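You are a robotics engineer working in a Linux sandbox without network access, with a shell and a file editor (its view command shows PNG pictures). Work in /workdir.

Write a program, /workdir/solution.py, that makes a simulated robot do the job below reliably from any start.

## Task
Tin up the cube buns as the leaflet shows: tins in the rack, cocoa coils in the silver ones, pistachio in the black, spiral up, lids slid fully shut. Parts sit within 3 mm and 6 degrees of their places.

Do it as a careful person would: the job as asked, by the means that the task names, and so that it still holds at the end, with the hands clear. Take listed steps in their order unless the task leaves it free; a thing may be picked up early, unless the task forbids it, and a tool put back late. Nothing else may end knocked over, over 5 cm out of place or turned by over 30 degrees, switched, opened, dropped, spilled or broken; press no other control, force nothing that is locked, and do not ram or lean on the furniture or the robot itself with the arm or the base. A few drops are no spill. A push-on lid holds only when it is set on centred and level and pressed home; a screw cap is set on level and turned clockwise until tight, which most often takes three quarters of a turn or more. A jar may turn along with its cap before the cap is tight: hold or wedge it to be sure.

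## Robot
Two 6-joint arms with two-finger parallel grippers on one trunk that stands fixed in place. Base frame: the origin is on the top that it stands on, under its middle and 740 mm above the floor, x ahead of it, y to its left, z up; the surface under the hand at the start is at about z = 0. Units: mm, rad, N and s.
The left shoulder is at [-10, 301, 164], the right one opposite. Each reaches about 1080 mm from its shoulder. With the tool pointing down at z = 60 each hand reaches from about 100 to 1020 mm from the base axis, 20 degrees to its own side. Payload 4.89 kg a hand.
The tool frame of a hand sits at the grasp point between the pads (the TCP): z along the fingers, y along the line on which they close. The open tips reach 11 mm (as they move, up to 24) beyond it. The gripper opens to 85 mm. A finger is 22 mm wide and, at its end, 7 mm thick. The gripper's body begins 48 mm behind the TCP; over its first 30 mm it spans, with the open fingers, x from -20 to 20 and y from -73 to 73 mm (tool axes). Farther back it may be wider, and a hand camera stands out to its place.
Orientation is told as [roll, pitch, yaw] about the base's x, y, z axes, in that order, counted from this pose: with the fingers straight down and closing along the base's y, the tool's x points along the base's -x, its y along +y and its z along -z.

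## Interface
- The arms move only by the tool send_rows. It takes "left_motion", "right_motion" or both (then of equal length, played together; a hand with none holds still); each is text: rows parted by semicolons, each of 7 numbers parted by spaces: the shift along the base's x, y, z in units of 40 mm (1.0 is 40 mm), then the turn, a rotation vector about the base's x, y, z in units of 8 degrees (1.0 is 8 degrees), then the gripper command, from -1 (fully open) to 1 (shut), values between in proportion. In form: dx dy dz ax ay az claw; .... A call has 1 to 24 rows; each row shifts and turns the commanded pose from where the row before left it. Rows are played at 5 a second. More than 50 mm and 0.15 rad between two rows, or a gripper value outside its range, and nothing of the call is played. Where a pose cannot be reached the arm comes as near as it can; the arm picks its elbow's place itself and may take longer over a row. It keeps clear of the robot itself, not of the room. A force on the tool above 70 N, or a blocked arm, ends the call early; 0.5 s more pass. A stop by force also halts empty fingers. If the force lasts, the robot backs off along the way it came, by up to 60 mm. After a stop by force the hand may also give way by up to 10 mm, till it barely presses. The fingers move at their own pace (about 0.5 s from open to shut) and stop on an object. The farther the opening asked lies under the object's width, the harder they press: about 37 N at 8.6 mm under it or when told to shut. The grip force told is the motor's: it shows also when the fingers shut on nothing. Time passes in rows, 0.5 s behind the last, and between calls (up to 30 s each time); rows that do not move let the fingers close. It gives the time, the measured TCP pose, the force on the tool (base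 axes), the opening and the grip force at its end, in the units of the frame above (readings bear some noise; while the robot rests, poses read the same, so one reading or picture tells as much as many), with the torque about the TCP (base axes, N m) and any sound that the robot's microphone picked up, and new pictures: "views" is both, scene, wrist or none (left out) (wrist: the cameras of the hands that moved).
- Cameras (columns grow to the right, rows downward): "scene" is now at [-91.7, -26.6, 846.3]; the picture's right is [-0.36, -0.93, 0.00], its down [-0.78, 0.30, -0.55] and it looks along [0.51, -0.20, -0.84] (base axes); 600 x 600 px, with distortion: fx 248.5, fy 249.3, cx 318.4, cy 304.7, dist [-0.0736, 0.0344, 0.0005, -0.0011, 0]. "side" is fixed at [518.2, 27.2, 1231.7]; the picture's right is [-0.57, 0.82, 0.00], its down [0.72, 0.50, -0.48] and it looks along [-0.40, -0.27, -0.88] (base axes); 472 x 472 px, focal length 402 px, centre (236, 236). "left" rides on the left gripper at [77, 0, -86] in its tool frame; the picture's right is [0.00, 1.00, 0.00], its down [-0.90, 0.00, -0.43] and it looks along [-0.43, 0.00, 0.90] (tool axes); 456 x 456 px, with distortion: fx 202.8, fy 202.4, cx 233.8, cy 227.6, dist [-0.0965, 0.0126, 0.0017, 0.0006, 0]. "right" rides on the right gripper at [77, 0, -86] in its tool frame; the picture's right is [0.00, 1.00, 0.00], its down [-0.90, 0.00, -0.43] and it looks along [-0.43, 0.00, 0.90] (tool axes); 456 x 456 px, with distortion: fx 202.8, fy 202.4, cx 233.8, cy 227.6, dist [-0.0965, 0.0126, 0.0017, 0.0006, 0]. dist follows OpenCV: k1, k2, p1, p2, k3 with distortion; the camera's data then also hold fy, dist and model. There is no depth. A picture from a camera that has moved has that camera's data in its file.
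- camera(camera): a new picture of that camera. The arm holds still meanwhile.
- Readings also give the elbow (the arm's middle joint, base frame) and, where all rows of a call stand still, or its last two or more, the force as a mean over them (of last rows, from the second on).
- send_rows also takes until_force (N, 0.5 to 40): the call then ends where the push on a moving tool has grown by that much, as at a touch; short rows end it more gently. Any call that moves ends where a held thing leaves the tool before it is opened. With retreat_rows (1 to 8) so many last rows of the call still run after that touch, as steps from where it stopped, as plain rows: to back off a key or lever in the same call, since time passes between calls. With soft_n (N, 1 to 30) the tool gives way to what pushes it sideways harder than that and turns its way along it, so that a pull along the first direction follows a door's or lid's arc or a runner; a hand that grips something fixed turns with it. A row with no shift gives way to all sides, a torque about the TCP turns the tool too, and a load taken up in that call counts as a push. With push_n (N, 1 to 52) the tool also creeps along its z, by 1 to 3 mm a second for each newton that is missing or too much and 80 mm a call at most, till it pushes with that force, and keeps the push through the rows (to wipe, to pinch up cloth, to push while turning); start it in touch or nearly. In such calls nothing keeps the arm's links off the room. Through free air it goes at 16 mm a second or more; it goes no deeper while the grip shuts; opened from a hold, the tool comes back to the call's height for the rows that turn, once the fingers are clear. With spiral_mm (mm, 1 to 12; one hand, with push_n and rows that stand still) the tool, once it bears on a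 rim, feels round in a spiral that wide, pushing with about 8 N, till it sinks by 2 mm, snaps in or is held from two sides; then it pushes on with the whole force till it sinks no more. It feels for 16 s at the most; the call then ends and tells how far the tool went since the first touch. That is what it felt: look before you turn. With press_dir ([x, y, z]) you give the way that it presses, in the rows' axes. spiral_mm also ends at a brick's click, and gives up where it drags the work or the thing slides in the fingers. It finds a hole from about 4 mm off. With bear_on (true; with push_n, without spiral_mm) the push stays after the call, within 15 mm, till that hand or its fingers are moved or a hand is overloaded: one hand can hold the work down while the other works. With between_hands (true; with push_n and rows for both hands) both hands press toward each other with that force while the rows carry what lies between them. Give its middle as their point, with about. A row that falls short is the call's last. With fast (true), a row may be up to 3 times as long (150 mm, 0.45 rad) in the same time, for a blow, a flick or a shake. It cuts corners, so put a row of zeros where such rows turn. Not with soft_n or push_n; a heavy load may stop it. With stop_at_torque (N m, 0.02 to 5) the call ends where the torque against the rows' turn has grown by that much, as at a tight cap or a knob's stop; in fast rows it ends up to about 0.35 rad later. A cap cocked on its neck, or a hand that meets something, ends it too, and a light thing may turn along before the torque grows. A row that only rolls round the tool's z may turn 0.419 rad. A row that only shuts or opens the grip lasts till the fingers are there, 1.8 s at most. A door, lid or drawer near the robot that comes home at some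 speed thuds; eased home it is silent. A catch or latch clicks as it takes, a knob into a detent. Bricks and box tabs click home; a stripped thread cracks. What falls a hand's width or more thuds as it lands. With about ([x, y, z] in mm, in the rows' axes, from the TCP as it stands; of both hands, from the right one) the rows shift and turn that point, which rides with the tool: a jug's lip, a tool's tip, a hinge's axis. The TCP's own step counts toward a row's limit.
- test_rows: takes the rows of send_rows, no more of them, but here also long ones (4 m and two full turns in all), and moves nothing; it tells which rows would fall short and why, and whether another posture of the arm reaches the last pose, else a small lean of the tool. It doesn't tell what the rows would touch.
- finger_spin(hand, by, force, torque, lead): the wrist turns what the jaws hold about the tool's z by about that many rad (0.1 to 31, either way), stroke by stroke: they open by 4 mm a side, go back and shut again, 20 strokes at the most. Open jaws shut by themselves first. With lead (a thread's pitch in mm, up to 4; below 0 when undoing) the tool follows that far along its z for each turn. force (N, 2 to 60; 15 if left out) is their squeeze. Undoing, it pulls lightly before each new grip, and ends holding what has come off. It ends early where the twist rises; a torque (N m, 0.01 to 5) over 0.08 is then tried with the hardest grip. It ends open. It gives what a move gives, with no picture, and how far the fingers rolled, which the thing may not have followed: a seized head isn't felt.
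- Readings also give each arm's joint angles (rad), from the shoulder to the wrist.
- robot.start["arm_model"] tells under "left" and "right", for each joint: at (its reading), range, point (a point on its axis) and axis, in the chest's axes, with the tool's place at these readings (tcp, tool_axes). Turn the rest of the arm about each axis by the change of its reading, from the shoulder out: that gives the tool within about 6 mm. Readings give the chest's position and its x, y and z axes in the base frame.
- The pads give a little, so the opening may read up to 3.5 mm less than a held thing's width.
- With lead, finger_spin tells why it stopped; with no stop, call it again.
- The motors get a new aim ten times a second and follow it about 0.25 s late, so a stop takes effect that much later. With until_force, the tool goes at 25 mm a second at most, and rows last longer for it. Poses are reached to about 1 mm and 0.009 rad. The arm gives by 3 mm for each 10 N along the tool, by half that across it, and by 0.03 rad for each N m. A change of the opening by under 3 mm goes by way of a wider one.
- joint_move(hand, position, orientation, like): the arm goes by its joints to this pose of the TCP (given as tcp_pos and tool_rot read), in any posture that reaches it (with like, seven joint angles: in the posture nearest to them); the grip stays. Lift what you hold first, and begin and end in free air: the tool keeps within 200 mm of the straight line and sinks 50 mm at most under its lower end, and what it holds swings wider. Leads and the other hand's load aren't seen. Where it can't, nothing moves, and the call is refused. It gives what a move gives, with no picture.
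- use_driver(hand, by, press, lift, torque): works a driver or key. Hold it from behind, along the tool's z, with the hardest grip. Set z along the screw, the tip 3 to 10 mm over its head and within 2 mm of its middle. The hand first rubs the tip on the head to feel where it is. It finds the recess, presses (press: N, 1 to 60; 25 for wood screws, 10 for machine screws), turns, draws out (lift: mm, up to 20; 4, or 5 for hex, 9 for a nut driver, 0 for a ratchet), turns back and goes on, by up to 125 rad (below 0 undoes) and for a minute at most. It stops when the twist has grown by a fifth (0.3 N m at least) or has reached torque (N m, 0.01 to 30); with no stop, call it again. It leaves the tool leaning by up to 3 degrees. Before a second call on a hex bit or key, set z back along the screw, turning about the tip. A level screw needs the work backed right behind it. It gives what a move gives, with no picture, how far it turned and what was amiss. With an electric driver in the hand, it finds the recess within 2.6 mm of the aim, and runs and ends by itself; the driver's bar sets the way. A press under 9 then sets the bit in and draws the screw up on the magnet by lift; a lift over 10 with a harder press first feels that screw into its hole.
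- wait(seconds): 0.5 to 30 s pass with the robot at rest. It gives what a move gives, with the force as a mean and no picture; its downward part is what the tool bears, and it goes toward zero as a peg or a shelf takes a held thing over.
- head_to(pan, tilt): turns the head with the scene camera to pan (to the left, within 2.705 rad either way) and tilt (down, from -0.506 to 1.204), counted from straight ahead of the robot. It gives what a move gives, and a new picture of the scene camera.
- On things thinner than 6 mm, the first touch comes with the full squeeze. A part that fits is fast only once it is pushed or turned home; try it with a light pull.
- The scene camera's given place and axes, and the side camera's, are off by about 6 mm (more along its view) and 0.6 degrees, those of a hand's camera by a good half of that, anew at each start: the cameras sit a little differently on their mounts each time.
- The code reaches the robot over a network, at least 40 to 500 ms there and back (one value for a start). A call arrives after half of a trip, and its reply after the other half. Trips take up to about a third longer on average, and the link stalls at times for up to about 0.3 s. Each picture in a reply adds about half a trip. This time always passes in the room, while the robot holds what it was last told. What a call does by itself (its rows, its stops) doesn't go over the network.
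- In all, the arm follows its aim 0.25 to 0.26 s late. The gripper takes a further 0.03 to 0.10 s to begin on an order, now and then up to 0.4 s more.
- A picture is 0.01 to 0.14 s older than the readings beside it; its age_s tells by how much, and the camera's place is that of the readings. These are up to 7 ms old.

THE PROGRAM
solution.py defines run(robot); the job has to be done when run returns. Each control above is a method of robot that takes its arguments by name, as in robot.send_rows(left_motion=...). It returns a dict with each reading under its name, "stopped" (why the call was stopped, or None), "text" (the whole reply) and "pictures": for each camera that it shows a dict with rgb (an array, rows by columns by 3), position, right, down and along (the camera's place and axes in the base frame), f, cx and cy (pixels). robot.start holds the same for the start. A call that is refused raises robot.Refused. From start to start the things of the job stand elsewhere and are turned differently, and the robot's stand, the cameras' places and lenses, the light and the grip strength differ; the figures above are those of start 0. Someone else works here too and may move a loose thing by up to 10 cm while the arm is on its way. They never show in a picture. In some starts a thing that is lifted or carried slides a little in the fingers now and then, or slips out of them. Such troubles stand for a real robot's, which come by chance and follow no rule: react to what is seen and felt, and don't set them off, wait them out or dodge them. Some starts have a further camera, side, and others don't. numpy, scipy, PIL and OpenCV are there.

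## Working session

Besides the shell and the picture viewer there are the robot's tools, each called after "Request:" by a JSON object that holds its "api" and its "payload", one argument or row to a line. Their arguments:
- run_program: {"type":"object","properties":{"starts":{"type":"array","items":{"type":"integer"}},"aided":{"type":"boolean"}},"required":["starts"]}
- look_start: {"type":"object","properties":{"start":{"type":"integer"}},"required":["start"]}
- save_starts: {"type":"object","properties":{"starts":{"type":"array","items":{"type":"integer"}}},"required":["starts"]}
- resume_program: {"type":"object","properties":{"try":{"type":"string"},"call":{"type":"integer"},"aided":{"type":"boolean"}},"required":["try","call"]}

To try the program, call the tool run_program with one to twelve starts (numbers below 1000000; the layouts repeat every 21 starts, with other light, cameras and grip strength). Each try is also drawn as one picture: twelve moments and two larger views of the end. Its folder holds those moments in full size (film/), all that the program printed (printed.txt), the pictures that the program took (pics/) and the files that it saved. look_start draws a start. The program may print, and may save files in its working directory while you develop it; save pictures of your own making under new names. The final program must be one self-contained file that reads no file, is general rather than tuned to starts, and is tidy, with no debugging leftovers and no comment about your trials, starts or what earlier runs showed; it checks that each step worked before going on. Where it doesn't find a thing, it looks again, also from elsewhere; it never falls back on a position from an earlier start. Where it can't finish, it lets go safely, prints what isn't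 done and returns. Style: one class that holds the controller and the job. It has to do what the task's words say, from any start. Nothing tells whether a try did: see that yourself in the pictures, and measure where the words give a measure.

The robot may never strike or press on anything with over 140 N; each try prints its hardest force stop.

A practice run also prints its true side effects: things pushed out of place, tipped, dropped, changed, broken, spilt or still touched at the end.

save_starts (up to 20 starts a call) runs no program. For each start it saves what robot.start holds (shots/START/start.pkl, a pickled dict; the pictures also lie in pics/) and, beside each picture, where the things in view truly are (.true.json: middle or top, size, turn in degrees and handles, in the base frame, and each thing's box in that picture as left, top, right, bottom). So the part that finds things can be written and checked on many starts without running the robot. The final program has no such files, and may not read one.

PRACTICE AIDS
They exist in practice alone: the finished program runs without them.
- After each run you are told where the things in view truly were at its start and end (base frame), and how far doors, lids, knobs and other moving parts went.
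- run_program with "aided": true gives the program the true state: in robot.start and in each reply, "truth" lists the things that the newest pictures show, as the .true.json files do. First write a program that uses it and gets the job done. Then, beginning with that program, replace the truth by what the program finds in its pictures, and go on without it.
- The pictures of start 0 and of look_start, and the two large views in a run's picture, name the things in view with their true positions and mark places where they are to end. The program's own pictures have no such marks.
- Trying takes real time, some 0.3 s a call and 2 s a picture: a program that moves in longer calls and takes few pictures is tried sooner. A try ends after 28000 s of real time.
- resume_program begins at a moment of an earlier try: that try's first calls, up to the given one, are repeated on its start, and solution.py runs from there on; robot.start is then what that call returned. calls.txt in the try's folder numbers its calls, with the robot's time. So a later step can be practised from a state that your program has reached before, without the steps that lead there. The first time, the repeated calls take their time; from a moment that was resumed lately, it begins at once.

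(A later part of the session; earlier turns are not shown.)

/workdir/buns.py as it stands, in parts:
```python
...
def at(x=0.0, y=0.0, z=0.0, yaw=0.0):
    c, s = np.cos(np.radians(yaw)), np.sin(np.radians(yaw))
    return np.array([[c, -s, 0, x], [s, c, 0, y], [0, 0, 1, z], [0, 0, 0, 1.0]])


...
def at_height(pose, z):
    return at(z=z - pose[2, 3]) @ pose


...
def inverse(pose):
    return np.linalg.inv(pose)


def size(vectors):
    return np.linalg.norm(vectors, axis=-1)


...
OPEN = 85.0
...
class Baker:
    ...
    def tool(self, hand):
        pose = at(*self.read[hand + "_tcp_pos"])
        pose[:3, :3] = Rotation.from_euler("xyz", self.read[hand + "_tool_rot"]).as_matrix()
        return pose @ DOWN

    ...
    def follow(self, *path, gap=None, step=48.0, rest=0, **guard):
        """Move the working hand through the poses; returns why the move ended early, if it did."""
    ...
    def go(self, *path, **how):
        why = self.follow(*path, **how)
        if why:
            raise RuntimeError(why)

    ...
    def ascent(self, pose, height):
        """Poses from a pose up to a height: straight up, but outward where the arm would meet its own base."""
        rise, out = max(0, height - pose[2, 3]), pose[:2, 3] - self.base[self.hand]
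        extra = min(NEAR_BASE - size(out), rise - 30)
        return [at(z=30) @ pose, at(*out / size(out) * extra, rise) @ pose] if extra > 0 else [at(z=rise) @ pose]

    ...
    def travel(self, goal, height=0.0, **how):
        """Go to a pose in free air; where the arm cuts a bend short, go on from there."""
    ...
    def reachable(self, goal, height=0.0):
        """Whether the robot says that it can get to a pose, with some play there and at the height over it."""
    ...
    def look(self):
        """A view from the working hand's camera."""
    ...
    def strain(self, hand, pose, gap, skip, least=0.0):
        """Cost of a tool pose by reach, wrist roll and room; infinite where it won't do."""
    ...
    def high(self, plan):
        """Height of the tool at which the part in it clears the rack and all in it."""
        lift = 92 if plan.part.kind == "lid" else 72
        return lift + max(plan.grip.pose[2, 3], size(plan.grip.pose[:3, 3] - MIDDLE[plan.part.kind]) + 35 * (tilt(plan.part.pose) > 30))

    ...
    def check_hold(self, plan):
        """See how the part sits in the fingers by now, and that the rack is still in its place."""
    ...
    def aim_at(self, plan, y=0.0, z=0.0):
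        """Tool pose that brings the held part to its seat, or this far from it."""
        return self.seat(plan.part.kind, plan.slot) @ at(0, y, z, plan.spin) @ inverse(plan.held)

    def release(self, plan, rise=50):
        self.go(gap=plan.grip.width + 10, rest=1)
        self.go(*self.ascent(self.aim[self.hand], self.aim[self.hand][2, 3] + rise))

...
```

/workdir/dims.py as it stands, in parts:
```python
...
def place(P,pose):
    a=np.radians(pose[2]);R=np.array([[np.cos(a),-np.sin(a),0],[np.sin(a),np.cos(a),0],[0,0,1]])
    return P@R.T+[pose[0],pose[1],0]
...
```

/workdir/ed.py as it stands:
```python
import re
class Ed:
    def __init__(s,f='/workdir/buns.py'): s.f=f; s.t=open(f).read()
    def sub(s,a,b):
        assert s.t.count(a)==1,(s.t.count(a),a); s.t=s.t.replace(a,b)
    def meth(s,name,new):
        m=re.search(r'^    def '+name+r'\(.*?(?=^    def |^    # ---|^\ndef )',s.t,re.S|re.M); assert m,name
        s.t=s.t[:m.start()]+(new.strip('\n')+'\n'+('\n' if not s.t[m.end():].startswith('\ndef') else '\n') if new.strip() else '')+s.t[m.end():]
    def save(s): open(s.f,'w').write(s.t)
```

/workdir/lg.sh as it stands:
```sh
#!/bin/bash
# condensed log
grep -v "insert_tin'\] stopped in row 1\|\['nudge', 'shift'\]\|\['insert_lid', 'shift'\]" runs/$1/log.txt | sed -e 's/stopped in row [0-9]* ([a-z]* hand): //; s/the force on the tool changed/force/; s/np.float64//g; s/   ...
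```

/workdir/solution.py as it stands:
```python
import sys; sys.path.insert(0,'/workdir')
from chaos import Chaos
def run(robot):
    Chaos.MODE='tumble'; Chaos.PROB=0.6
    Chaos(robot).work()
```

```bash
cd /workdir; cat > p1.py <<'EOF'
from ed import Ed
e=Ed()
e.sub(" + 0.012 * max(0, -z)\n",' + (0 if part.kind == "lid" else 0.012) * max(0, -z)\n')
e.sub('''            if not why or self.read["stopped"]:
                break
''','''            if not why or self.read["stopped"] or size(self.read[self.hand + "_contact_force"]) > 10:
                break
''')
e.meth('put_down','''
    def put_down(self, plan, place):
        """Lower the held part onto the table with the tool in this pose, and let go."""
        *between, top = self.ascent(place, max(self.high(plan), place[2, 3] + 30))
        self.travel(top, self.high(plan))
        self.follow(*between, at(z=8) @ place, until_force=4)
        if self.tool(self.hand)[2, 3] > place[2, 3] + 22:
            raise RuntimeError("something is in the way")
        self.follow(at(z=-8) @ place, step=2, until_force=3)
        self.release(plan)

    def hover(self, plan, pose):
        """Carry the held part to above where it is with the tool in this pose."""
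        self.travel(self.ascent(pose, max(self.high(plan), pose[2, 3] + 30))[-1], self.high(plan))
''')
e.sub('''        *between, top = self.ascent(place, max(self.high(plan), place[2, 3] + 30))
        self.travel(top, self.high(plan))
        self.follow(*between, at(z=8) @ place, until_force=4)
''','''        self.hover(plan, place)
        self.follow(at(z=30) @ place, at(z=8) @ place, until_force=4)
''')
e.sub('''        self.travel(at_height(self.aim_at(plan), self.high(plan)), self.high(plan))
        for _ in range(3):
            self.check_hold(plan)
            self.go(self.aim_at(plan, z=58))''','''        self.hover(plan, self.aim_at(plan, z=28))
        for _ in range(3):
            self.check_hold(plan)
            self.go(self.aim_at(plan, z=58))''')
e.sub('''        self.travel(at_height(self.aim_at(plan), self.high(plan)), self.high(plan))
        for _ in range(3):
            self.check_hold(plan)
            low =''','''        self.hover(plan, self.aim_at(plan))
        for _ in range(3):
            self.check_hold(plan)
            low =''')
e.sub('''        self.travel(at_height(self.aim_at(plan, y=20), self.high(plan)), self.high(plan))
''','''        self.hover(plan, self.aim_at(plan, y=20))
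''')
e.sub('lift = 92 if plan.part.kind == "lid" else 72','lift = 100 if plan.part.kind == "lid" else 80')
e.meth('look_from','''
    def look_from(self, poses, height=0.0, count=None):
        """Views from those of the poses that the working hand can get to and that offer a new viewpoint."""
        views = []
        for pose in poses:
            eye = (pose @ inverse(self.rig[self.hand]))[:3, 3]
            wanted = len(views) != count and all(size(eye - self.eye(view)) > 25 for view in views)
            if wanted and np.isfinite(self.strain(self.hand, pose, OPEN, (), 12)) and self.reachable(pose, height):
                self.travel(pose, height, gap=OPEN)
                views.append(self.look())
        return views
''')
e.save()
EOF
python p1.py; python -c "import buns"; grep -n "def hover" -A4 buns.py; ./lg.sh 020_start8 190 | tail -60
```

```text
1065:    def hover(self, plan, pose):
1066-        """Carry the held part to above where it is with the tool in this pose."""
1067-        self.travel(self.ascent(pose, max(self.high(plan), pose[2, 3] + 30))[-1], self.high(plan))
1068-
1069-    def insert_tin(self, plan):
519 #92 content 1 q0.94 [ 1.1 -0.3] ERR[-0.6 0. -0.3] tilt0 tin ERR[-0.5 0.1 0. ] tilt0
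519 #92 PLAN lid (145.0,-642.7,0.0 y129 t0) -> 0 right lean 30/30 w 3 cost 32 
524 #94 inspect 1.02 0.99 (145.6,-643.3,0.0 y129 t0) [ 0.6 -0.6 0. ] ERR[ 0.6 -0.3 -0.3] tilt0
541 #95 hold q0.75 [-0.7 -0.4 3.3] [ 0.1 -0.1 0. ] w 2.7 rack q0.90 [ 0. -0.] ERR[ 0.1 0.8 -0.8] tilt5 tin ERR[ 0.6 -0.5 0. ] tilt0
558 #97 VERIFY FAILED lid True q0.85 [ 0.7 1.4 54.7] [ 0.7 -4. 0.5] rack q0.73 [0. 0.5] ERR[-0.6 0.4 1.4] tilt5
558 #97 PLAN lid (210.7,-243.4,57.7 y-82 t4) -> 0 right lean 34/30 w 3 cost 48 
562 #99 inspect 0.92 0.78 (209.1,-242.6,60.2 y-81 t3) [-1.6 0.9 2.5] ERR[-2.4 0.8 3.9] tilt5
574 #100 hold q0.72 [-2. 0.1 3. ] [ 0. -0.2 -0. ] w 3.1 rack q0.82 [0. 0.] ERR[ 0.1 0.7 -0.4] tilt3 tin ERR[0.2 0. 0. ] tilt0
580 #100 stop ['insert_lid', '<genexpr>'] force [ 142.6 -244.2 94.1] F [-1. 0.6 1.2] w 2.8 []
584 #101 hold q0.71 [-2. -0.5 2.2] [ 0. -0.2 -0.1] w 2.8 rack q0.82 [2.4 1.3] ERR[ 0. 0.4 -0.3] tilt3 tin ERR[-0.6 0.4 0. ] tilt0
593 #101 stop ['insert_lid', '<genexpr>'] force [ 146.7 -242.6 93.5] F [-0.5 -0.4 0.5] w 3.3 []
596 #102 hold q0.75 [-2.4 -0.2 2.6] [ 0.1 -0.1 0. ] w 2.7 rack q0.80 [1. 0.5] ERR[-0.2 1. -0.1] tilt3 tin ERR[-0.6 -0. 0. ] tilt0
602 #102 stop ['insert_lid', '<genexpr>'] force [ 148.9 -242. 93.5] F [ 1.1 -0.1 0.9] w 3.2 []
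606 #102 BACK OUT holding True the lid does not slide on
610 #102 stop ['back_out', 'put_down'] force [ 177.3 -239.4 99.2] F [-1.1 0.1 0.6] w 2.8 []
613 #102 SEEK lid [ 177.5 -237.8 149.6]
622 #106 discover lid ['(209.0,-242.6,60.4 y-81 t0) sNone q0.85 l0.5 ERR[-0. 0.4 1.1] tilt0'] 
622 #106 PLAN lid (209.0,-242.6,60.4 y-81 t0) -> 0 right lean 15/15 w 3 cost 54 
641 #108 inspect 0.80 0.81 (209.0,-242.2,59.5 y-81 t0) [ 0.1 0.4 -0.9] ERR[0. 0.8 0.2] tilt0
653 #109 hold q0.79 [-0.7 0. -0.4] [ 0. -0.2 0. ] w 2.9 rack q0.83 [0. 0.] ERR[-0.5 1.7 1.6] tilt0 tin ERR[-0.2 -0.5 0. ] tilt0
670 #111 verify lid True q1.03 [ 0.5 0.5 51. ] [0. 0. 0.9] rack q0.77 [-0.2 -0.2] ERR[-0.5 1. -0.3] tilt0
670 #111 PLAN lid (467.4,-660.1,0.0 y-104 t0) -> 3 right lean 45/45 w 3 cost 49 
683 #113 inspect 0.85 0.84 (467.2,-660.3,0.0 y-103 t0) [-0.2 -0.2 0. ] ERR[-0.8 -0.3 -0.3] tilt0
696 #114 hold q0.96 [-0.1 0.6 0.1] [ 0.1 -0. 0.1] w 2.6 rack q0.35 [ 0. -0.] ERR[ 0.7 -0.8 0.6] tilt1 tin ERR[-1.7 -0.9 0. ] tilt0
696 #114 BACK OUT holding True the rack has moved
698 #114 stop ['put_down', 'travel'] right hand out of reach, approached as far as the arm can [ 168.5 -523.7 127.4] F [-0.3 -0.9 -4.9] w 3.3 ["row 1 (row 1: the arm would meet the robot's b
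699 #114 stop ['put_down', 'travel'] right hand out of reach, approached as far as the arm can [ 168.4 -523.6 127.3] F [ 0.2 -0.8 -5.2] w 3.3 ["row 1 (row 1: the arm would meet the robot's b
699 #114 stop ['put_down', 'travel'] right hand out of reach, approached as far as the arm can [ 168.4 -523.7 127.3] F [ 0.9 -2. -5.1] w 3.3 ["row 1 (row 1: the arm would meet the robot's bo
702 #114 stop ['back_out', 'shift'] force [ 168.3 -522.8 90.5] F [-0.4 0.4 0.4] w 3.3 []
704 #114 REGAIN RACK
734 #124 rack (223.5,-374.1,0.0 y-83 t0) 0.4 ERR[ 0.5 -0.1 0. ] tilt0
734 #124 SEEK lid [ 168.3 -522.8 90.5]
742 #128 discover lid ['(371.5,-450.4,14.2 y168 t168) sNone q0.74 l0.0 ERR[ 42.3 159.2 -11.2] tilt0'] 
742 #128 PLAN lid (332.2,-609.9,0.0 y-176 t0) -> 3 right lean 30/30 w 70 cost 95 
759 #130 inspect 1.00 0.92 (332.3,-610.3,0.0 y-176 t0) [ 0.2 -0.4 0. ] ERR[ 0.3 -0.3 -0.3] tilt0
772 #131 hold q0.98 [-0.7 0.6 -1.6] [0. 0. 0.] w 69.5 rack q0.70 [1.2 0.9] ERR[1.1 1. 1.6] tilt0 tin ERR[1.9 0.7 0. ] tilt0
788 #133 verify lid True q0.88 [-0.9 0.5 51. ] [ 0. 0. -0.3] rack q0.66 [-0.8 -0.3] ERR[-0.2 0.6 -0.3] tilt0
788 #133 PLAN lid (349.7,-718.5,0.0 y150 t0) -> 2 right lean 45/45 w 70 cost 110 
796 #135 inspect 1.09 1.04 (349.2,-718.8,0.0 y150 t0) [-0.6 -0.3 0. ] ERR[-0.8 -0.8 -0.3] tilt0
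812 #135 stop ['insert_lid', 'go'] force [ 198.1 -419. 90. ] F [ 2.4 1.1 -0.8] w 69.7 []
812 #135 BACK OUT holding True force by as much as was asked; the commanded pose now lies on the row's line, as far along as the tool got
820 #135 stop ['back_out', 'put_down'] force [ 345.1 -724.9 21.2] F [ 0.5 0.4 -0.3] w 69.7 []
824 #135 SEEK lid [ 346. -725.1 71.5]
834 #139 discover lid ['(349.1,-717.9,0.0 y149 t0) sNone q0.88 l0.5 ERR[ 0.1 0.1 -0.3] tilt0'] 
834 #139 PLAN lid (349.1,-717.9,0.0 y149 t0) -> 1 right lean 30/30 w 70 cost 129 
846 #141 inspect 1.00 0.92 (348.8,-717.8,0.0 y149 t0) [-0.3 0.1 0. ] ERR[-0.2 0.2 -0.3] tilt0
866 #142 hold q0.91 [-1.2 0.4 -0.9] [ 0. -0.2 0. ] w 69.5 rack q0.48 [ 0.3 -1.8] ERR[-0.2 -0.8 1.3] tilt0 tin ERR[0.4 0.3 0. ] tilt0
876 #142 stop ['insert_lid', '<genexpr>'] force [ 213.4 -330.5 75.2] F [ 0.1 -0.4 0. ] w 69.5 []
880 #143 hold q0.91 [-1. 0.3 -0.8] [ 0.1 -0.1 0. ] w 69.5 rack q0.56 [0. 0.] ERR[ 0.6 -0.2 1.5] tilt0 tin ERR[ 0.4 -0.7 0. ] tilt0
913 #145 verify lid True q1.08 [-0.4 0.5 51. ] [0. 0. 0.3] rack q0.74 [0.2 0.1] ERR[-0.8 -1.1 -0.3] tilt0
913 #145 NO PLAN lid
913 #145 SEEK lid [ 223.7 -374.7 12. ]
921 #149 discover lid ['(183.6,-506.4,0.0 y-84 t0) sNone q0.86 l0.4 ERR[-1.4 -1.4 -2.3] tilt4'] 
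921 #149 NO PLAN lid
921 #149 SEEK lid [ 223.7 -374.7 12. ]
952 #153 discover lid ['(185.2,-505.2,3.2 y-83 t4) sNone q0.82 l0.4 ERR[-0.6 -0.2 0.9] tilt4'] 
952 #153 NO PLAN lid
952 #153 SEEK lid [ 223.7 -374.7 12. ]
980 #157 discover lid ['(185.4,-505.6,2.6 y-83 t4) sNone q0.86 l0.5 ERR[-0.5 -0.5 0.3] tilt4'] 
993 #157 END 
```

```bash
cd /workdir; sed -i 's/self.hover(plan, self.aim_at(plan, z=28))/self.hover(plan, self.aim_at(plan))/' buns.py; cp buns.py solution.py
```

```text
(no output)
```

Request:
{"api": "run_program", "payload": {
  "starts": [41,50]
}}

```text
start 41: the program ran to its end; ended at 709 s after 464 calls; force stops 0; side effects: none; picture: runs/022_start41/film.png
truly, at the start (base frame, mm): tin rack middle [252.0, -150.0, 15.0], turned -90.0 degrees; cube tin middle [327.0, 95.0, 28.0], turned -5.0 degrees; cocoa dough coil middle [407.0, -100.0, 22.0], turned -121.0 degrees; sliding lid middle [328.0, -455.0, 13.0], turned 4.0 degrees; cube tin middle [320.0, 205.0, 28.0], turned -131.0 degrees; pistachio dough coil middle [441.0, -213.0, 22.0], turned -11.0 degrees; sliding lid middle [320.0, -566.0, 13.0], turned -72.0 degrees; cube tin middle [531.0, 111.0, 28.0], turned 27.0 degrees; cocoa dough coil middle [432.0, 43.0, 14.0], turned 132.0 degrees; sliding lid middle [103.0, -202.0, 13.0], turned -160.0 degrees; pistachio dough coil middle [97.0, -78.0, 14.0], turned -4.0 degrees; sliding lid middle [182.0, -613.0, 13.0], turned 112.0 degrees; leaflet middle [609.0, -197.0, 133.0], turned -85.0 degrees; pastry board middle [420.0, -167.0, 4.0], turned -90.0 degrees
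truly, at the end (base frame, mm): tin rack middle [253.0, -150.0, 15.0], turned -90.0 degrees; cube tin middle [263.0, -19.0, 31.0], turned 90.0 degrees; cocoa dough coil middle [262.0, -19.0, 21.0], turned -84.0 degrees; sliding lid middle [264.0, -281.0, 67.0], turned -90.0 degrees; cube tin middle [263.0, -105.0, 31.0], turned -90.0 degrees; pistachio dough coil middle [263.0, -105.0, 21.0], turned 48.0 degrees; sliding lid middle [264.0, -104.0, 67.0], turned -90.0 degrees; cube tin middle [263.0, -195.0, 31.0], turned 90.0 degrees; cocoa dough coil middle [262.0, -195.0, 21.0], turned 156.0 degrees; sliding lid middle [264.0, -194.0, 67.0], turned -90.0 degrees; cube tin middle [263.0, -281.0, 31.0], turned 90.0 degrees; pistachio dough coil middle [263.0, -281.0, 21.0], turned -62.0 degrees; sliding lid middle [263.0, -19.0, 67.0], turned -90.0 degrees; pastry board middle [420.0, -167.0, 4.0], turned -90.0 degrees; leaflet middle [609.0, -197.0, 133.0], turned -85.0 degrees
All four buns are tinned up.

start 50: the program ran to its end; ended at 1354 s after 798 calls; force stops 0; side effects: none; picture: runs/022_start50/film.png
truly, at the start (base frame, mm): tin rack middle [231.0, -373.0, 15.0], turned -85.0 degrees; cube tin middle [91.0, -229.0, 28.0], turned 9.0 degrees; cocoa dough coil middle [344.0, -104.0, 14.0], turned -132.0 degrees; sliding lid middle [145.0, -643.0, 13.0], turned 128.0 degrees; cube tin middle [120.0, 47.0, 28.0], turned -46.0 degrees; pistachio dough coil middle [420.0, -554.0, 14.0], turned 107.0 degrees; sliding lid middle [468.0, -660.0, 13.0], turned -103.0 degrees; cube tin middle [463.0, 10.0, 28.0], turned -119.0 degrees; cocoa dough coil middle [357.0, -284.0, 22.0], turned -47.0 degrees; sliding lid middle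 [350.0, -718.0, 13.0], turned 150.0 degrees; cube tin middle [200.0, -90.0, 28.0], turned 59.0 degrees; pistachio dough coil middle [426.0, -433.0, 19.0], turned 72.0 degrees; sliding lid middle [332.0, -610.0, 13.0], turned -176.0 degrees; leaflet middle [580.0, -280.0, 133.0], turned -89.0 degrees; drying board middle [406.0, 165.0, 10.0], turned -90.0 degrees; docker frame middle [406.0, 172.0, 24.0], turned -180.0 degrees
truly, at the end (base frame, mm): tin rack middle [232.0, -373.0, 15.0], turned -86.0 degrees; cube tin middle [245.0, -416.0, 31.0], turned -86.0 degrees; cocoa dough coil middle [232.0, -240.0, 21.0], turned 163.0 degrees; sliding lid middle [239.0, -328.0, 67.0], turned -86.0 degrees; cube tin middle [238.0, -328.0, 31.0], turned -86.0 degrees; pistachio dough coil middle [238.0, -329.0, 21.0], turned -97.0 degrees; sliding lid middle [253.0, -502.0, 67.0], turned -85.0 degrees; cube tin middle [231.0, -241.0, 31.0], turned -85.0 degrees; cocoa dough coil middle [246.0, -415.0, 21.0], turned 170.0 degrees; sliding lid middle [232.0, -242.0, 67.0], turned -85.0 degrees; cube tin middle [252.0, -503.0, 31.0], turned -85.0 degrees; pistachio dough coil middle [252.0, -503.0, 21.0], turned -41.0 degrees; sliding lid middle [246.0, -416.0, 67.0], turned -86.0 degrees; pastry board middle [384.0, -333.0, 4.0], turned -94.0 degrees; leaflet middle [580.0, -280.0, 133.0], turned -89.0 degrees
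Trouble with a coil: stopped in row 1 (left hand): the held thing left the tool; the commanded pose is now the measured one
Trouble with a coil: the fingers did not close on the part
Trouble with a coil: the part has slipped
Trouble with a lid: stopped in row 5 (right hand): the held thing left the tool; the commanded pose is now the measured one
Trouble with a lid: stopped in row 5 (right hand): the held thing left the tool; the commanded pose is now the measured one
All four buns are tinned up.
```

```bash
cd /workdir; cp buns.py old/buns_v4.py; printf "import sys; sys.path.insert(0,'/workdir')\nfrom dev import run\n" > solution.py
```

```text
(no output)
```

Request:
{"api": "run_program", "payload": {
  "starts": [63,64,65,66,67,68,69,70,71,72,73,74],
  "aided": true
}}

```text
start 63: the program ran to its end; ended at 841 s after 526 calls; force stops 0; side effects: none; picture: runs/023_start63/film.png
truly, at the start (base frame, mm): tin rack middle [260.0, -34.0, 15.0], turned -89.0 degrees; cube tin middle [255.0, 247.0, 28.0], turned 37.0 degrees; cocoa dough coil middle [292.0, -258.0, 14.0], turned -11.0 degrees; sliding lid middle [115.0, -301.0, 13.0], turned -171.0 degrees; cube tin middle [139.0, 164.0, 28.0], turned 101.0 degrees; pistachio dough coil middle [440.0, -49.0, 14.0], turned -109.0 degrees; sliding lid middle [198.0, -641.0, 13.0], turned -59.0 degrees; cube tin middle [489.0, 193.0, 28.0], turned -101.0 degrees; cocoa dough coil middle [360.0, 122.0, 14.0], turned -55.0 degrees; sliding lid middle [342.0, -553.0, 13.0], turned -138.0 degrees; cube tin middle [94.0, -135.0, 28.0], turned 167.0 degrees; pistachio dough coil middle [467.0, 75.0, 14.0], turned -133.0 degrees; sliding lid middle [248.0, -395.0, 13.0], turned 153.0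 degrees; leaflet middle [626.0, -123.0, 133.0], turned -88.0 degrees; pastry board middle [376.0, -150.0, 4.0], turned -90.0 degrees
truly, at the end (base frame, mm): tin rack middle [261.0, -35.0, 15.0], turned -88.0 degrees; cube tin middle [268.0, 98.0, 31.0], turned 91.0 degrees; cocoa dough coil middle [273.0, -79.0, 21.0], turned -40.0 degrees; sliding lid middle [273.0, -80.0, 67.0], turned -88.0 degrees; cube tin middle [270.0, 9.0, 31.0], turned 91.0 degrees; pistachio dough coil middle [271.0, 10.0, 21.0], turned -82.0 degrees; sliding lid middle [276.0, -166.0, 67.0], turned -88.0 degrees; cube tin middle [272.0, -79.0, 31.0], turned -88.0 degrees; sliding lid middle [268.0, 98.0, 67.0], turned -89.0 degrees; cube tin middle [275.0, -166.0, 31.0], turned -88.0 degrees; sliding lid middle [271.0, 9.0, 67.0], turned -89.0 degrees; pastry board middle [376.0, -150.0, 4.0], turned -90.0 degrees; leaflet middle [626.0, -123.0, 133.0], turned -88.0 degrees; docker handle middle [264.0, 376.0, 12.0], turned -87.0 degrees; drying board middle [406.0, 365.0, 10.0], turned -90.0 degrees; docker frame middle [406.0, 372.0, 24.0], turned -180.0 degrees
Trouble with a lid: the part has slipped
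All four buns are tinned up.

start 64: the program ran to its end; ended at 860 s after 547 calls; force stops 0; side effects: none; picture: runs/023_start64/film.png
truly, at the start (base frame, mm): tin rack middle [252.0, 50.0, 15.0], turned -90.0 degrees; cube tin middle [131.0, 154.0, 28.0], turned 92.0 degrees; cocoa dough coil middle [375.0, -58.0, 22.0], turned 90.0 degrees; sliding lid middle [128.0, -60.0, 13.0], turned 123.0 degrees; cube tin middle [286.0, 429.0, 28.0], turned 168.0 degrees; pistachio dough coil middle [461.0, -14.0, 14.0], turned 81.0 degrees; sliding lid middle [272.0, -328.0, 13.0], turned -64.0 degrees; cube tin middle [394.0, 263.0, 28.0], turned 161.0 degrees; cocoa dough coil middle [431.0, 119.0, 18.0], turned -77.0 degrees; sliding lid middle [141.0, -235.0, 13.0], turned 45.0 degrees; cube tin middle [425.0, 360.0, 28.0], turned -31.0 degrees; pistachio dough coil middle [394.0, 10.0, 22.0], turned 7.0 degrees; sliding lid middle [473.0, -284.0, 13.0], turned -113.0 degrees; leaflet middle [614.0, 49.0, 133.0], turned -93.0 degrees; pastry board middle [375.0, -23.0, 4.0], turned -90.0 degrees
truly, at the end (base frame, mm): tin rack middle [253.0, 50.0, 15.0], turned -90.0 degrees; cube tin middle [262.0, 183.0, 31.0], turned 90.0 degrees; cocoa dough coil middle [264.0, 5.0, 21.0], turned 97.0 degrees; sliding lid middle [265.0, -81.0, 67.0], turned -90.0 degrees; cube tin middle [264.0, -81.0, 31.0], turned -90.0 degrees; pistachio dough coil middle [263.0, 93.0, 21.0], turned 137.0 degrees; sliding lid middle [264.0, 94.0, 67.0], turned -90.0 degrees; cube tin middle [263.0, 7.0, 31.0], turned -90.0 degrees; cocoa dough coil middle [263.0, 182.0, 21.0], turned -34.0 degrees; sliding lid middle [264.0, 8.0, 67.0], turned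 -90.0 degrees; cube tin middle [263.0, 94.0, 31.0], turned 90.0 degrees; pistachio dough coil middle [263.0, -82.0, 21.0], turned 59.0 degrees; sliding lid middle [263.0, 183.0, 67.0], turned -90.0 degrees; pastry board middle [375.0, -23.0, 4.0], turned -90.0 degrees; leaflet middle [614.0, 49.0, 133.0], turned -93.0 degrees
Trouble with a coil: stopped in row 1 (right hand): the force on the tool changed by as much as was asked; the commanded pose now lies on the row's line, as far along as the tool got
Trouble with a lid: stopped in row 10 (right hand): the held thing left the tool; the commanded pose is now the measured one
Trouble with a lid: the lid does not slide on
All four buns are tinned up.

start 65: the program ran to its end; ended at 858 s after 516 calls; force stops 0; side effects: none; picture: runs/023_start65/film.png
truly, at the start (base frame, mm): tin rack middle [254.0, -161.0, 15.0], turned -91.0 degrees; cube tin middle [267.0, 114.0, 28.0], turned -98.0 degrees; cocoa dough coil middle [90.0, -52.0, 14.0], turned 50.0 degrees; sliding lid middle [87.0, -286.0, 13.0], turned 118.0 degrees; cube tin middle [133.0, 235.0, 28.0], turned 120.0 degrees; pistachio dough coil middle [442.0, -123.0, 19.0], turned -54.0 degrees; sliding lid middle [270.0, -556.0, 13.0], turned -84.0 degrees; cube tin middle [502.0, 159.0, 28.0], turned -161.0 degrees; cocoa dough coil middle [414.0, -32.0, 22.0], turned 46.0 degrees; sliding lid middle [383.0, -497.0, 13.0], turned -147.0 degrees; cube tin middle [383.0, 71.0, 28.0], turned -138.0 degrees; pistachio dough coil middle [50.0, 109.0, 14.0], turned 126.0 degrees; sliding lid middle [185.0, -435.0, 13.0], turned -112.0 degrees; pastry board middle [393.0, -146.0, 4.0], turned -84.0 degrees; leaflet middle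 [599.0, -174.0, 133.0], turned -95.0 degrees
truly, at the end (base frame, mm): tin rack middle [255.0, -161.0, 15.0], turned -91.0 degrees; cube tin middle [264.0, -205.0, 31.0], turned -91.0 degrees; sliding lid middle [268.0, -28.0, 67.0], turned -91.0 degrees; cube tin middle [263.0, -294.0, 31.0], turned -91.0 degrees; sliding lid middle [266.0, -205.0, 67.0], turned -91.0 degrees; cube tin middle [267.0, -28.0, 31.0], turned -91.0 degrees; sliding lid middle [267.0, -116.0, 67.0], turned -91.0 degrees; cube tin middle [266.0, -117.0, 31.0], turned -91.0 degrees; sliding lid middle [264.0, -294.0, 67.0], turned -91.0 degrees; pastry board middle [393.0, -146.0, 4.0], turned -84.0 degrees; leaflet middle [599.0, -174.0, 133.0], turned -95.0 degrees
Trouble with a lid: the part has slipped
All four buns are tinned up.

start 66: the program ran to its end; ended at 890 s after 529 calls; force stops 0; side effects: none; picture: runs/023_start66/film.png
truly, at the start (base frame, mm): tin rack middle [259.0, 68.0, 15.0], turned -89.0 degrees; cube tin middle [114.0, 266.0, 28.0], turned 53.0 degrees; cocoa dough coil middle [131.0, 45.0, 14.0], turned -117.0 degrees; sliding lid middle [109.0, -49.0, 13.0], turned -175.0 degrees; cube tin middle [291.0, 438.0, 28.0], turned -46.0 degrees; pistachio dough coil middle [411.0, 158.0, 22.0], turned -156.0 degrees; sliding lid middle [198.0, -209.0, 13.0], turned -4.0 degrees; cube tin middle [465.0, 373.0, 28.0], turned -35.0 degrees; sliding lid middle [479.0, -260.0, 13.0], turned -77.0 degrees; cube tin middle [349.0, 320.0, 28.0], turned -121.0 degrees; pistachio dough coil middle [398.0, 35.0, 22.0], turned -173.0 degrees; sliding lid middle [340.0, -222.0, 13.0], turned 80.0 degrees; leaflet middle [585.0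, 54.0, 133.0], turned -80.0 degrees; pastry board middle [376.0, 50.0, 4.0], turned -90.0 degrees
truly, at the end (base frame, mm): tin rack middle [259.0, 68.0, 15.0], turned -89.0 degrees; cube tin middle [266.0, 199.0, 31.0], turned 91.0 degrees; cocoa dough coil middle [269.0, 24.0, 21.0], turned 120.0 degrees; sliding lid middle [271.0, 24.0, 67.0], turned -89.0 degrees; cube tin middle [272.0, -63.0, 31.0], turned -89.0 degrees; pistachio dough coil middle [273.0, -63.0, 21.0], turned -131.0 degrees; sliding lid middle [273.0, -63.0, 67.0], turned -89.0 degrees; cube tin middle [270.0, 24.0, 31.0], turned 91.0 degrees; cocoa dough coil middle [266.0, 200.0, 21.0], turned -151.0 degrees; sliding lid middle [267.0, 199.0, 67.0], turned -89.0 degrees; cube tin middle [268.0, 111.0, 31.0], turned -89.0 degrees; pistachio dough coil middle [269.0, 111.0, 21.0], turned -134.0 degrees; sliding lid middle [269.0, 111.0, 67.0], turned -89.0 degrees; pastry board middle [376.0, 50.0, 4.0], turned -90.0 degrees; leaflet middle [585.0, 54.0, 133.0], turned -80.0 degrees
Trouble with a coil: stopped in row 6 (right hand): the held thing left the tool; the commanded pose is now the measured one
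Trouble with a lid: stopped in row 5 (right hand): the held thing left the tool; the commanded pose is now the measured one
All four buns are tinned up.

start 67: the program ran to its end; ended at 756 s after 588 calls; force stops 1, the hardest at 70 N; side effects: none; picture: runs/023_start67/film.png
truly, at the start (base frame, mm): tin rack middle [252.0, -50.0, 15.0], turned -90.0 degrees; cube tin middle [261.0, 196.0, 28.0], turned -82.0 degrees; cocoa dough coil middle [349.0, -166.0, 22.0], turned -68.0 degrees; sliding lid middle [70.0, -152.0, 13.0], turned 158.0 degrees; cube tin middle [170.0, 313.0, 28.0], turned -105.0 degrees; pistachio dough coil middle [426.0, 65.0, 22.0], turned -15.0 degrees; sliding lid middle [235.0, -362.0, 13.0], turned -45.0 degrees; cube tin middle [306.0, 324.0, 28.0], turned 3.0 degrees; cocoa dough coil middle [167.0, 222.0, 14.0], turned -76.0 degrees; sliding lid middle [386.0, -530.0, 13.0], turned 5.0 degrees; cube tin middle [427.0, 231.0, 28.0], turned -78.0 degrees; pistachio dough coil middle [116.0, -22.0, 14.0], turned -113.0 degrees; sliding lid middle [386.0, -270.0, 13.0], turned 161.0 degrees; leaflet middle [620.0, -140.0, 133.0], turned -89.0 degrees; pastry board middle [389.0, -37.0, 4.0], turned -94.0 degrees; brownie pack middle [146.0, -785.0, 9.0], turned -4.0 degrees
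truly, at the end (base frame, mm): tin rack middle [254.0, -49.0, 15.0], turned -90.0 degrees; cube tin middle [263.0, 83.0, 31.0], turned -90.0 degrees; cocoa dough coil middle [263.0, -94.0, 21.0], turned -9.0 degrees; sliding lid middle [265.0, -4.0, 67.0], turned -90.0 degrees; cube tin middle [264.0, -181.0, 31.0], turned -90.0 degrees; pistachio dough coil middle [263.0, -5.0, 21.0], turned 17.0 degrees; sliding lid middle [265.0, -181.0, 67.0], turned -90.0 degrees; cube tin middle [264.0, -93.0, 31.0], turned 90.0 degrees; cocoa dough coil middle [263.0, 83.0, 21.0], turned -79.0 degrees; sliding lid middle [265.0, -93.0, 67.0], turned -90.0 degrees; cube tin middle [264.0, -5.0, 31.0], turned -90.0 degrees; pistachio dough coil middle [264.0, -181.0, 21.0], turned -178.0 degrees; sliding lid middle [264.0, 84.0, 67.0], turned -90.0 degrees; pastry board middle [389.0, -37.0, 4.0], turned -94.0 degrees; leaflet middle [620.0, -140.0, 133.0], turned -89.0 degrees
Trouble with a lid: the lid does not slide on
Trouble with a lid: stopped in row 1 (right hand): the force on the tool passed its limit at 70 N (the readings are from after the stop); the commanded pose is now the measured one
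All four buns are tinned up.

start 68: the program ran to its end; ended at 802 s after 584 calls; force stops 0; side effects: none; picture: runs/023_start68/film.png
truly, at the start (base frame, mm): tin rack middle [252.0, -50.0, 15.0], turned -90.0 degrees; cube tin middle [245.0, 206.0, 28.0], turned -75.0 degrees; cocoa dough coil middle [154.0, -88.0, 14.0], turned 162.0 degrees; sliding lid middle [256.0, -340.0, 13.0], turned -92.0 degrees; cube tin middle [242.0, 315.0, 28.0], turned -95.0 degrees; pistachio dough coil middle [428.0, -197.0, 19.0], turned 145.0 degrees; sliding lid middle [44.0, -284.0, 13.0], turned -158.0 degrees; cube tin middle [73.0, 268.0, 28.0], turned 20.0 degrees; cocoa dough coil middle [78.0, -165.0, 14.0], turned 41.0 degrees; sliding lid middle [423.0, -402.0, 13.0], turned -4.0 degrees; cube tin middle [347.0, 187.0, 28.0], turned 176.0 degrees; pistachio dough coil middle [395.0, 31.0, 22.0], turned -55.0 degrees; sliding lid middle [360.0, -302.0, 13.0], turned -71.0 degrees; leaflet middle [588.0, 56.0, 133.0], turned -87.0 degrees; pastry board middle [405.0, -39.0, 4.0], turned -84.0 degrees
truly, at the end (base frame, mm): tin rack middle [255.0, -50.0, 15.0], turned -90.0 degrees; cube tin middle [265.0, 83.0, 31.0], turned -90.0 degrees; cocoa dough coil middle [265.0, 84.0, 21.0], turned -136.0 degrees; sliding lid middle [266.0, -180.0, 67.0], turned -90.0 degrees; cube tin middle [265.0, -6.0, 31.0], turned -90.0 degrees; pistachio dough coil middle [264.0, -6.0, 21.0], turned -154.0 degrees; sliding lid middle [266.0, -6.0, 67.0], turned -90.0 degrees; cube tin middle [265.0, -93.0, 31.0], turned 90.0 degrees; sliding lid middle [266.0, -92.0, 67.0], turned -90.0 degrees; cube tin middle [265.0, -181.0, 31.0],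 turned -90.0 degrees; pistachio dough coil middle [266.0, -181.0, 21.0], turned -22.0 degrees; sliding lid middle [266.0, 82.0, 67.0], turned -90.0 degrees; pastry board middle [405.0, -38.0, 4.0], turned -84.0 degrees; leaflet middle [588.0, 56.0, 133.0], turned -87.0 degrees
Trouble with a lid: the lid does not slide on
Trouble: stopped in row 9 (right hand): the arm was blocked (arm near the robot's body); the commanded pose is now the measured one
Trouble with a lid: stopped in row 2 (left hand): the held thing left the tool; the commanded pose is now the measured one
All four buns are tinned up.

start 69: the program ran to its end; ended at 898 s after 637 calls; force stops 0; side effects: none; picture: runs/023_start69/film.png
truly, at the start (base frame, mm): tin rack middle [248.0, -154.0, 15.0], turned -89.0 degrees; cube tin middle [225.0, 108.0, 28.0], turned 65.0 degrees; cocoa dough coil middle [194.0, -496.0, 14.0], turned -74.0 degrees; sliding lid middle [300.0, -414.0, 13.0], turned 121.0 degrees; cube tin middle [92.0, 240.0, 28.0], turned 167.0 degrees; pistachio dough coil middle [73.0, -268.0, 14.0], turned -123.0 degrees; sliding lid middle [223.0, -621.0, 13.0], turned -35.0 degrees; cube tin middle [422.0, 68.0, 28.0], turned 8.0 degrees; cocoa dough coil middle [440.0, -235.0, 22.0], turned 165.0 degrees; sliding lid middle [343.0, -576.0, 13.0], turned -149.0 degrees; cube tin middle [417.0, 205.0, 28.0], turned -53.0 degrees; pistachio dough coil middle [464.0, -309.0, 22.0], turned 30.0 degrees; sliding lid middle [408.0, -458.0, 13.0], turned -125.0 degrees; leaflet middle [630.0, -192.0, 133.0], turned -89.0 degrees; pastry board middle [415.0, -196.0, 4.0], turned -73.0 degrees; brownie pack middle [146.0, -885.0, 9.0], turned -4.0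 degrees
truly, at the end (base frame, mm): tin rack middle [249.0, -154.0, 15.0], turned -89.0 degrees; cube tin middle [257.0, -21.0, 31.0], turned 91.0 degrees; cocoa dough coil middle [194.0, -496.0, 14.0], turned -74.0 degrees; sliding lid middle [261.0, -287.0, 67.0], turned -89.0 degrees; cube tin middle [260.0, -286.0, 31.0], turned 91.0 degrees; pistachio dough coil middle [262.0, -286.0, 21.0], turned -93.0 degrees; sliding lid middle [223.0, -621.0, 13.0], turned -35.0 degrees; cube tin middle [258.0, -198.0, 31.0], turned 91.0 degrees; cocoa dough coil middle [256.0, -22.0, 21.0], turned -129.0 degrees; sliding lid middle [258.0, -21.0, 67.0], turned -89.0 degrees; cube tin middle [258.0, -109.0, 31.0], turned -89.0 degrees; pistachio dough coil middle [259.0, -110.0, 21.0], turned 157.0 degrees; sliding lid middle [259.0, -110.0, 67.0], turned -89.0 degrees; pastry board middle [415.0, -196.0, 4.0], turned -73.0 degrees; leaflet middle [630.0, -192.0, 133.0], turned -89.0 degrees
Trouble with a coil: left hand out of reach, approached as far as the arm can
Trouble: the tin can't be looked into
Trouble: the tin can't be looked into
Trouble: the tin can't be looked into
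Trouble: the tin can't be looked into
Trouble with a lid: stopped in row 5 (right hand): the held thing left the tool; the commanded pose is now the measured one
Not in place: coil 3, lid 3

start 70: the program ran to its end; ended at 517 s after 451 calls; force stops 0; side effects: none; picture: runs/023_start70/film.png
truly, at the start (base frame, mm): tin rack middle [252.0, 50.0, 15.0], turned -90.0 degrees; cube tin middle [92.0, 287.0, 28.0], turned 50.0 degrees; cocoa dough coil middle [438.0, -148.0, 14.0], turned -147.0 degrees; sliding lid middle [129.0, -200.0, 13.0], turned 140.0 degrees; cube tin middle [361.0, 410.0, 28.0], turned -42.0 degrees; pistachio dough coil middle [444.0, 106.0, 14.0], turned -28.0 degrees; sliding lid middle [172.0, -335.0, 13.0], turned -160.0 degrees; cube tin middle [190.0, 396.0, 28.0], turned -30.0 degrees; cocoa dough coil middle [344.0, -51.0, 22.0], turned 37.0 degrees; sliding lid middle [468.0, -392.0, 13.0], turned -122.0 degrees; cube tin middle [448.0, 282.0, 28.0], turned 176.0 degrees; pistachio dough coil middle [143.0, -83.0, 14.0], turned -130.0 degrees; sliding lid middle [289.0, -232.0, 13.0], turned 131.0 degrees; pastry board middle [376.0, 50.0, 4.0], turned -90.0 degrees; leaflet middle [610.0, 63.0, 133.0], turned -86.0 degrees
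truly, at the end (base frame, mm): tin rack middle [252.0, 50.0, 15.0], turned -90.0 degrees; cube tin middle [262.0, 6.0, 31.0], turned 90.0 degrees; cocoa dough coil middle [261.0, 181.0, 21.0], turned -115.0 degrees; sliding lid middle [263.0, 6.0, 67.0], turned -90.0 degrees; cube tin middle [262.0, -83.0, 31.0], turned -90.0 degrees; pistachio dough coil middle [262.0, 92.0, 21.0], turned 3.0 degrees; sliding lid middle [263.0, -84.0, 67.0], turned -90.0 degrees; cube tin middle [262.0, 181.0, 31.0], turned -90.0 degrees; cocoa dough coil middle [263.0, 5.0, 21.0], turned 92.0 degrees; sliding lid middle [263.0, 93.0, 67.0], turned -90.0 degrees; cube tin middle [262.0, 93.0, 31.0], turned -90.0 degrees; pistachio dough coil middle [262.0, -83.0, 21.0], turned -159.0 degrees; sliding lid middle [263.0, 181.0, 67.0], turned -90.0 degrees; pastry board middle [376.0, 50.0, 4.0], turned -90.0 degrees; leaflet middle [610.0, 63.0, 133.0], turned -86.0 degrees
All four buns are tinned up.

start 71: the program ran to its end; ended at 692 s after 588 calls; force stops 0; side effects: none; picture: runs/023_start71/film.png
truly, at the start (base frame, mm): tin rack middle [231.0, -373.0, 15.0], turned -85.0 degrees; cube tin middle [91.0, -229.0, 28.0], turned 9.0 degrees; cocoa dough coil middle [344.0, -104.0, 14.0], turned -132.0 degrees; sliding lid middle [145.0, -643.0, 13.0], turned 128.0 degrees; cube tin middle [120.0, 47.0, 28.0], turned -46.0 degrees; pistachio dough coil middle [420.0, -554.0, 14.0], turned 107.0 degrees; sliding lid middle [468.0, -660.0, 13.0], turned -103.0 degrees; cube tin middle [463.0, 10.0, 28.0], turned -119.0 degrees; cocoa dough coil middle [357.0, -284.0, 22.0], turned -47.0 degrees; sliding lid middle [350.0, -718.0, 13.0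], turned 150.0 degrees; cube tin middle [200.0, -90.0, 28.0], turned 59.0 degrees; pistachio dough coil middle [426.0, -433.0, 19.0], turned 72.0 degrees; sliding lid middle [332.0, -610.0, 13.0], turned -176.0 degrees; leaflet middle [580.0, -280.0, 133.0], turned -89.0 degrees; drying board middle [406.0, 165.0, 10.0], turned -90.0 degrees; docker frame middle [406.0, 172.0, 24.0], turned -180.0 degrees
truly, at the end (base frame, mm): tin rack middle [231.0, -373.0, 15.0], turned -86.0 degrees; cube tin middle [244.0, -415.0, 31.0], turned -86.0 degrees; cocoa dough coil middle [244.0, -415.0, 21.0], turned -130.0 degrees; sliding lid middle [245.0, -416.0, 67.0], turned -86.0 degrees; cube tin middle [238.0, -328.0, 31.0], turned -86.0 degrees; pistachio dough coil middle [238.0, -328.0, 21.0], turned -97.0 degrees; sliding lid middle [238.0, -327.0, 67.0], turned -86.0 degrees; cube tin middle [231.0, -241.0, 31.0], turned -86.0 degrees; cocoa dough coil middle [232.0, -240.0, 21.0], turned -75.0 degrees; sliding lid middle [233.0, -241.0, 67.0], turned -86.0 degrees; cube tin middle [250.0, -503.0, 31.0], turned -86.0 degrees; sliding lid middle [251.0, -503.0, 67.0], turned -86.0 degrees; pastry board middle [383.0, -333.0, 4.0], turned -94.0 degrees; leaflet middle [580.0, -280.0, 133.0], turned -89.0 degrees
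Trouble with a lid: stopped in row 11 (right hand): the arm was blocked (hand on something outside); the commanded pose is now the measured one
All four buns are tinned up.

start 72: the program ran to its end; ended at 1387 s after 1430 calls; force stops 0; side effects: cube tin3 on the floor; picture: runs/023_start72/film.png
truly, at the start (base frame, mm): tin rack middle [270.0, 14.0, 15.0], turned -90.0 degrees; cube tin middle [251.0, 328.0, 28.0], turned -25.0 degrees; cocoa dough coil middle [392.0, 128.0, 22.0], turned 134.0 degrees; sliding lid middle [200.0, -249.0, 13.0], turned 176.0 degrees; cube tin middle [140.0, 238.0, 28.0], turned 173.0 degrees; pistachio dough coil middle [104.0, 71.0, 14.0], turned -20.0 degrees; sliding lid middle [246.0, -350.0, 13.0], turned -118.0 degrees; cube tin middle [357.0, 404.0, 28.0], turned 12.0 degrees; cocoa dough coil middle [534.0, 403.0, 14.0], turned -101.0 degrees; sliding lid middle [408.0, -340.0, 13.0], turned 143.0 degrees; cube tin middle [423.0, 306.0, 28.0], turned 66.0 degrees; pistachio dough coil middle [90.0, -35.0, 14.0], turned 42.0 degrees; sliding lid middle [414.0, -148.0, 13.0], turned -43.0 degrees; leaflet middle [608.0, 139.0, 133.0], turned -87.0 degrees; pastry board middle [396.0, 77.0, 4.0], turned -90.0 degrees; brownie pack middle [146.0, -685.0, 9.0], turned -4.0 degrees
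truly, at the end (base frame, mm): tin rack middle [271.0, 14.0, 15.0], turned -90.0 degrees; cube tin middle [280.0, 145.0, 31.0], turned -90.0 degrees; cocoa dough coil middle [392.0, 128.0, 22.0], turned 134.0 degrees; sliding lid middle [200.0, -249.0, 13.0], turned 176.0 degrees; cube tin middle [140.0, 238.0, 28.0], turned 173.0 degrees; pistachio dough coil middle [104.0, 71.0, 14.0], turned -20.0 degrees; sliding lid middle [246.0, -350.0, 13.0], turned -118.0 degrees; cube tin middle [281.0, -31.0, 31.0], turned -90.0 degrees; cocoa dough coil middle [534.0, 403.0, 14.0], turned -101.0 degrees; sliding lid middle [408.0, -340.0, 13.0], turned 143.0 degrees; cube tin middle [-275.0, 97.0, -710.0], turned 37.0 degrees; pistachio dough coil middle [90.0, -35.0, 14.0], turned 42.0 degrees; sliding lid middle [414.0, -148.0, 13.0], turned -43.0 degrees; docker handle middle [264.0, 576.0, 12.0], turned -87.0 degrees; pastry board middle [396.0, 77.0, 4.0], turned -90.0 degrees; drying board middle [406.0, 565.0, 10.0], turned -90.0 degrees
Trouble with a tin: stopped in row 2 (left hand): the force on the tool changed by as much as was asked; the commanded pose now lies on the row's line, as far along as the tool got
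Not in place: tin 2, tin 4, coil 1, coil 2, coil 3, coil 4, lid 1, lid 2, lid 3, lid 4

start 73: the program ran to its end; ended at 1087 s after 802 calls; force stops 0; side effects: none; picture: runs/023_start73/film.png
truly, at the start (base frame, mm): tin rack middle [129.0, 8.0, 15.0], turned -88.0 degrees; cube tin middle [386.0, 369.0, 28.0], turned 93.0 degrees; cocoa dough coil middle [409.0, 183.0, 22.0], turned 142.0 degrees; sliding lid middle [263.0, -107.0, 13.0], turned 113.0 degrees; cube tin middle [217.0, 249.0, 28.0], turned 166.0 degrees; pistachio dough coil middle [415.0, -114.0, 14.0], turned 137.0 degrees; sliding lid middle [174.0, -332.0, 13.0], turned 109.0 degrees; cube tin middle [406.0, 468.0, 28.0], turned -164.0 degrees; cocoa dough coil middle [455.0, 84.0, 22.0], turned 129.0 degrees; sliding lid middle [317.0, -220.0, 13.0], turned 165.0 degrees; cube tin middle [216.0, 338.0, 28.0], turned -98.0 degrees; pistachio dough coil middle [237.0, 166.0, 14.0], turned -6.0 degrees; sliding lid middle [260.0, 53.0, 13.0], turned 37.0 degrees; leaflet middle [609.0, 62.0, 133.0], turned -90.0 degrees; pastry board middle [416.0, 151.0, 4.0], turned -84.0 degrees
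truly, at the end (base frame, mm): tin rack middle [129.0, 9.0, 15.0], turned -88.0 degrees; cube tin middle [134.0, 142.0, 31.0], turned 92.0 degrees; cocoa dough coil middle [141.0, -37.0, 21.0], turned -160.0 degrees; sliding lid middle [135.0, 142.0, 67.0], turned -88.0 degrees; cube tin middle [137.0, 53.0, 31.0], turned 92.0 degrees; sliding lid middle [142.0, -36.0, 67.0], turned -88.0 degrees; cube tin middle [141.0, -36.0, 31.0], turned -88.0 degrees; cocoa dough coil middle [134.0, 141.0, 21.0], turned 162.0 degrees; sliding lid middle [145.0, -123.0, 67.0], turned -88.0 degrees; cube tin middle [144.0, -123.0, 31.0], turned -88.0 degrees; pistachio dough coil middle [138.0, 52.0, 21.0], turned -152.0 degrees; sliding lid middle [138.0, 52.0, 67.0], turned -88.0 degrees; pastry board middle [416.0, 151.0, 4.0], turned -84.0 degrees; leaflet middle [609.0, 62.0, 133.0], turned -90.0 degrees
Trouble with a coil: stopped in row 3 (right hand): the held thing left the tool; the commanded pose is now the measured one
Trouble with a coil: stopped in row 6 (right hand): the held thing left the tool; the commanded pose is now the measured one
Trouble with a tin: the rack has moved
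All four buns are tinned up.

start 74: the program ran to its end; ended at 709 s after 462 calls; force stops 0; side effects: none; picture: runs/023_start74/film.png
truly, at the start (base frame, mm): tin rack middle [255.0, 50.0, 15.0], turned -89.0 degrees; cube tin middle [72.0, 287.0, 28.0], turned -112.0 degrees; cocoa dough coil middle [349.0, -304.0, 14.0], turned 97.0 degrees; sliding lid middle [186.0, -359.0, 13.0], turned 125.0 degrees; cube tin middle [184.0, 477.0, 28.0], turned 125.0 degrees; pistachio dough coil middle [422.0, 106.0, 22.0], turned -42.0 degrees; sliding lid middle [114.0, -97.0, 13.0], turned 136.0 degrees; cube tin middle [330.0, 332.0, 28.0], turned -27.0 degrees; cocoa dough coil middle [108.0, 38.0, 14.0], turned 104.0 degrees; sliding lid middle [59.0, -204.0, 13.0], turned 22.0 degrees; cube tin middle [139.0, 165.0, 28.0], turned -26.0 degrees; pistachio dough coil middle [438.0, -150.0, 14.0], turned 74.0 degrees; sliding lid middle [254.0, -210.0, 13.0], turned -101.0 degrees; leaflet middle [610.0, 6.0, 133.0], turned -86.0 degrees; pastry board middle [398.0, 62.0, 4.0], turned -96.0 degrees
truly, at the end (base frame, mm): tin rack middle [255.0, 50.0, 15.0], turned -89.0 degrees; cocoa dough coil middle [263.0, 181.0, 21.0], turned 165.0 degrees; sliding lid middle [266.0, 6.0, 67.0], turned -89.0 degrees; cube tin middle [266.0, -82.0, 31.0], turned 90.0 degrees; pistachio dough coil middle [266.0, -83.0, 21.0], turned -14.0 degrees; sliding lid middle [267.0, -82.0, 67.0], turned -90.0 degrees; cube tin middle [264.0, 182.0, 31.0], turned 91.0 degrees; sliding lid middle [265.0, 95.0, 67.0], turned -90.0 degrees; cube tin middle [264.0, 94.0, 31.0], turned -90.0 degrees; pistachio dough coil middle [263.0, 94.0, 21.0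], turned 102.0 degrees; sliding lid middle [265.0, 182.0, 67.0], turned -89.0 degrees; pastry board middle [398.0, 62.0, 4.0], turned -96.0 degrees; leaflet middle [610.0, 6.0, 133.0], turned -86.0 degrees
All four buns are tinned up.
```

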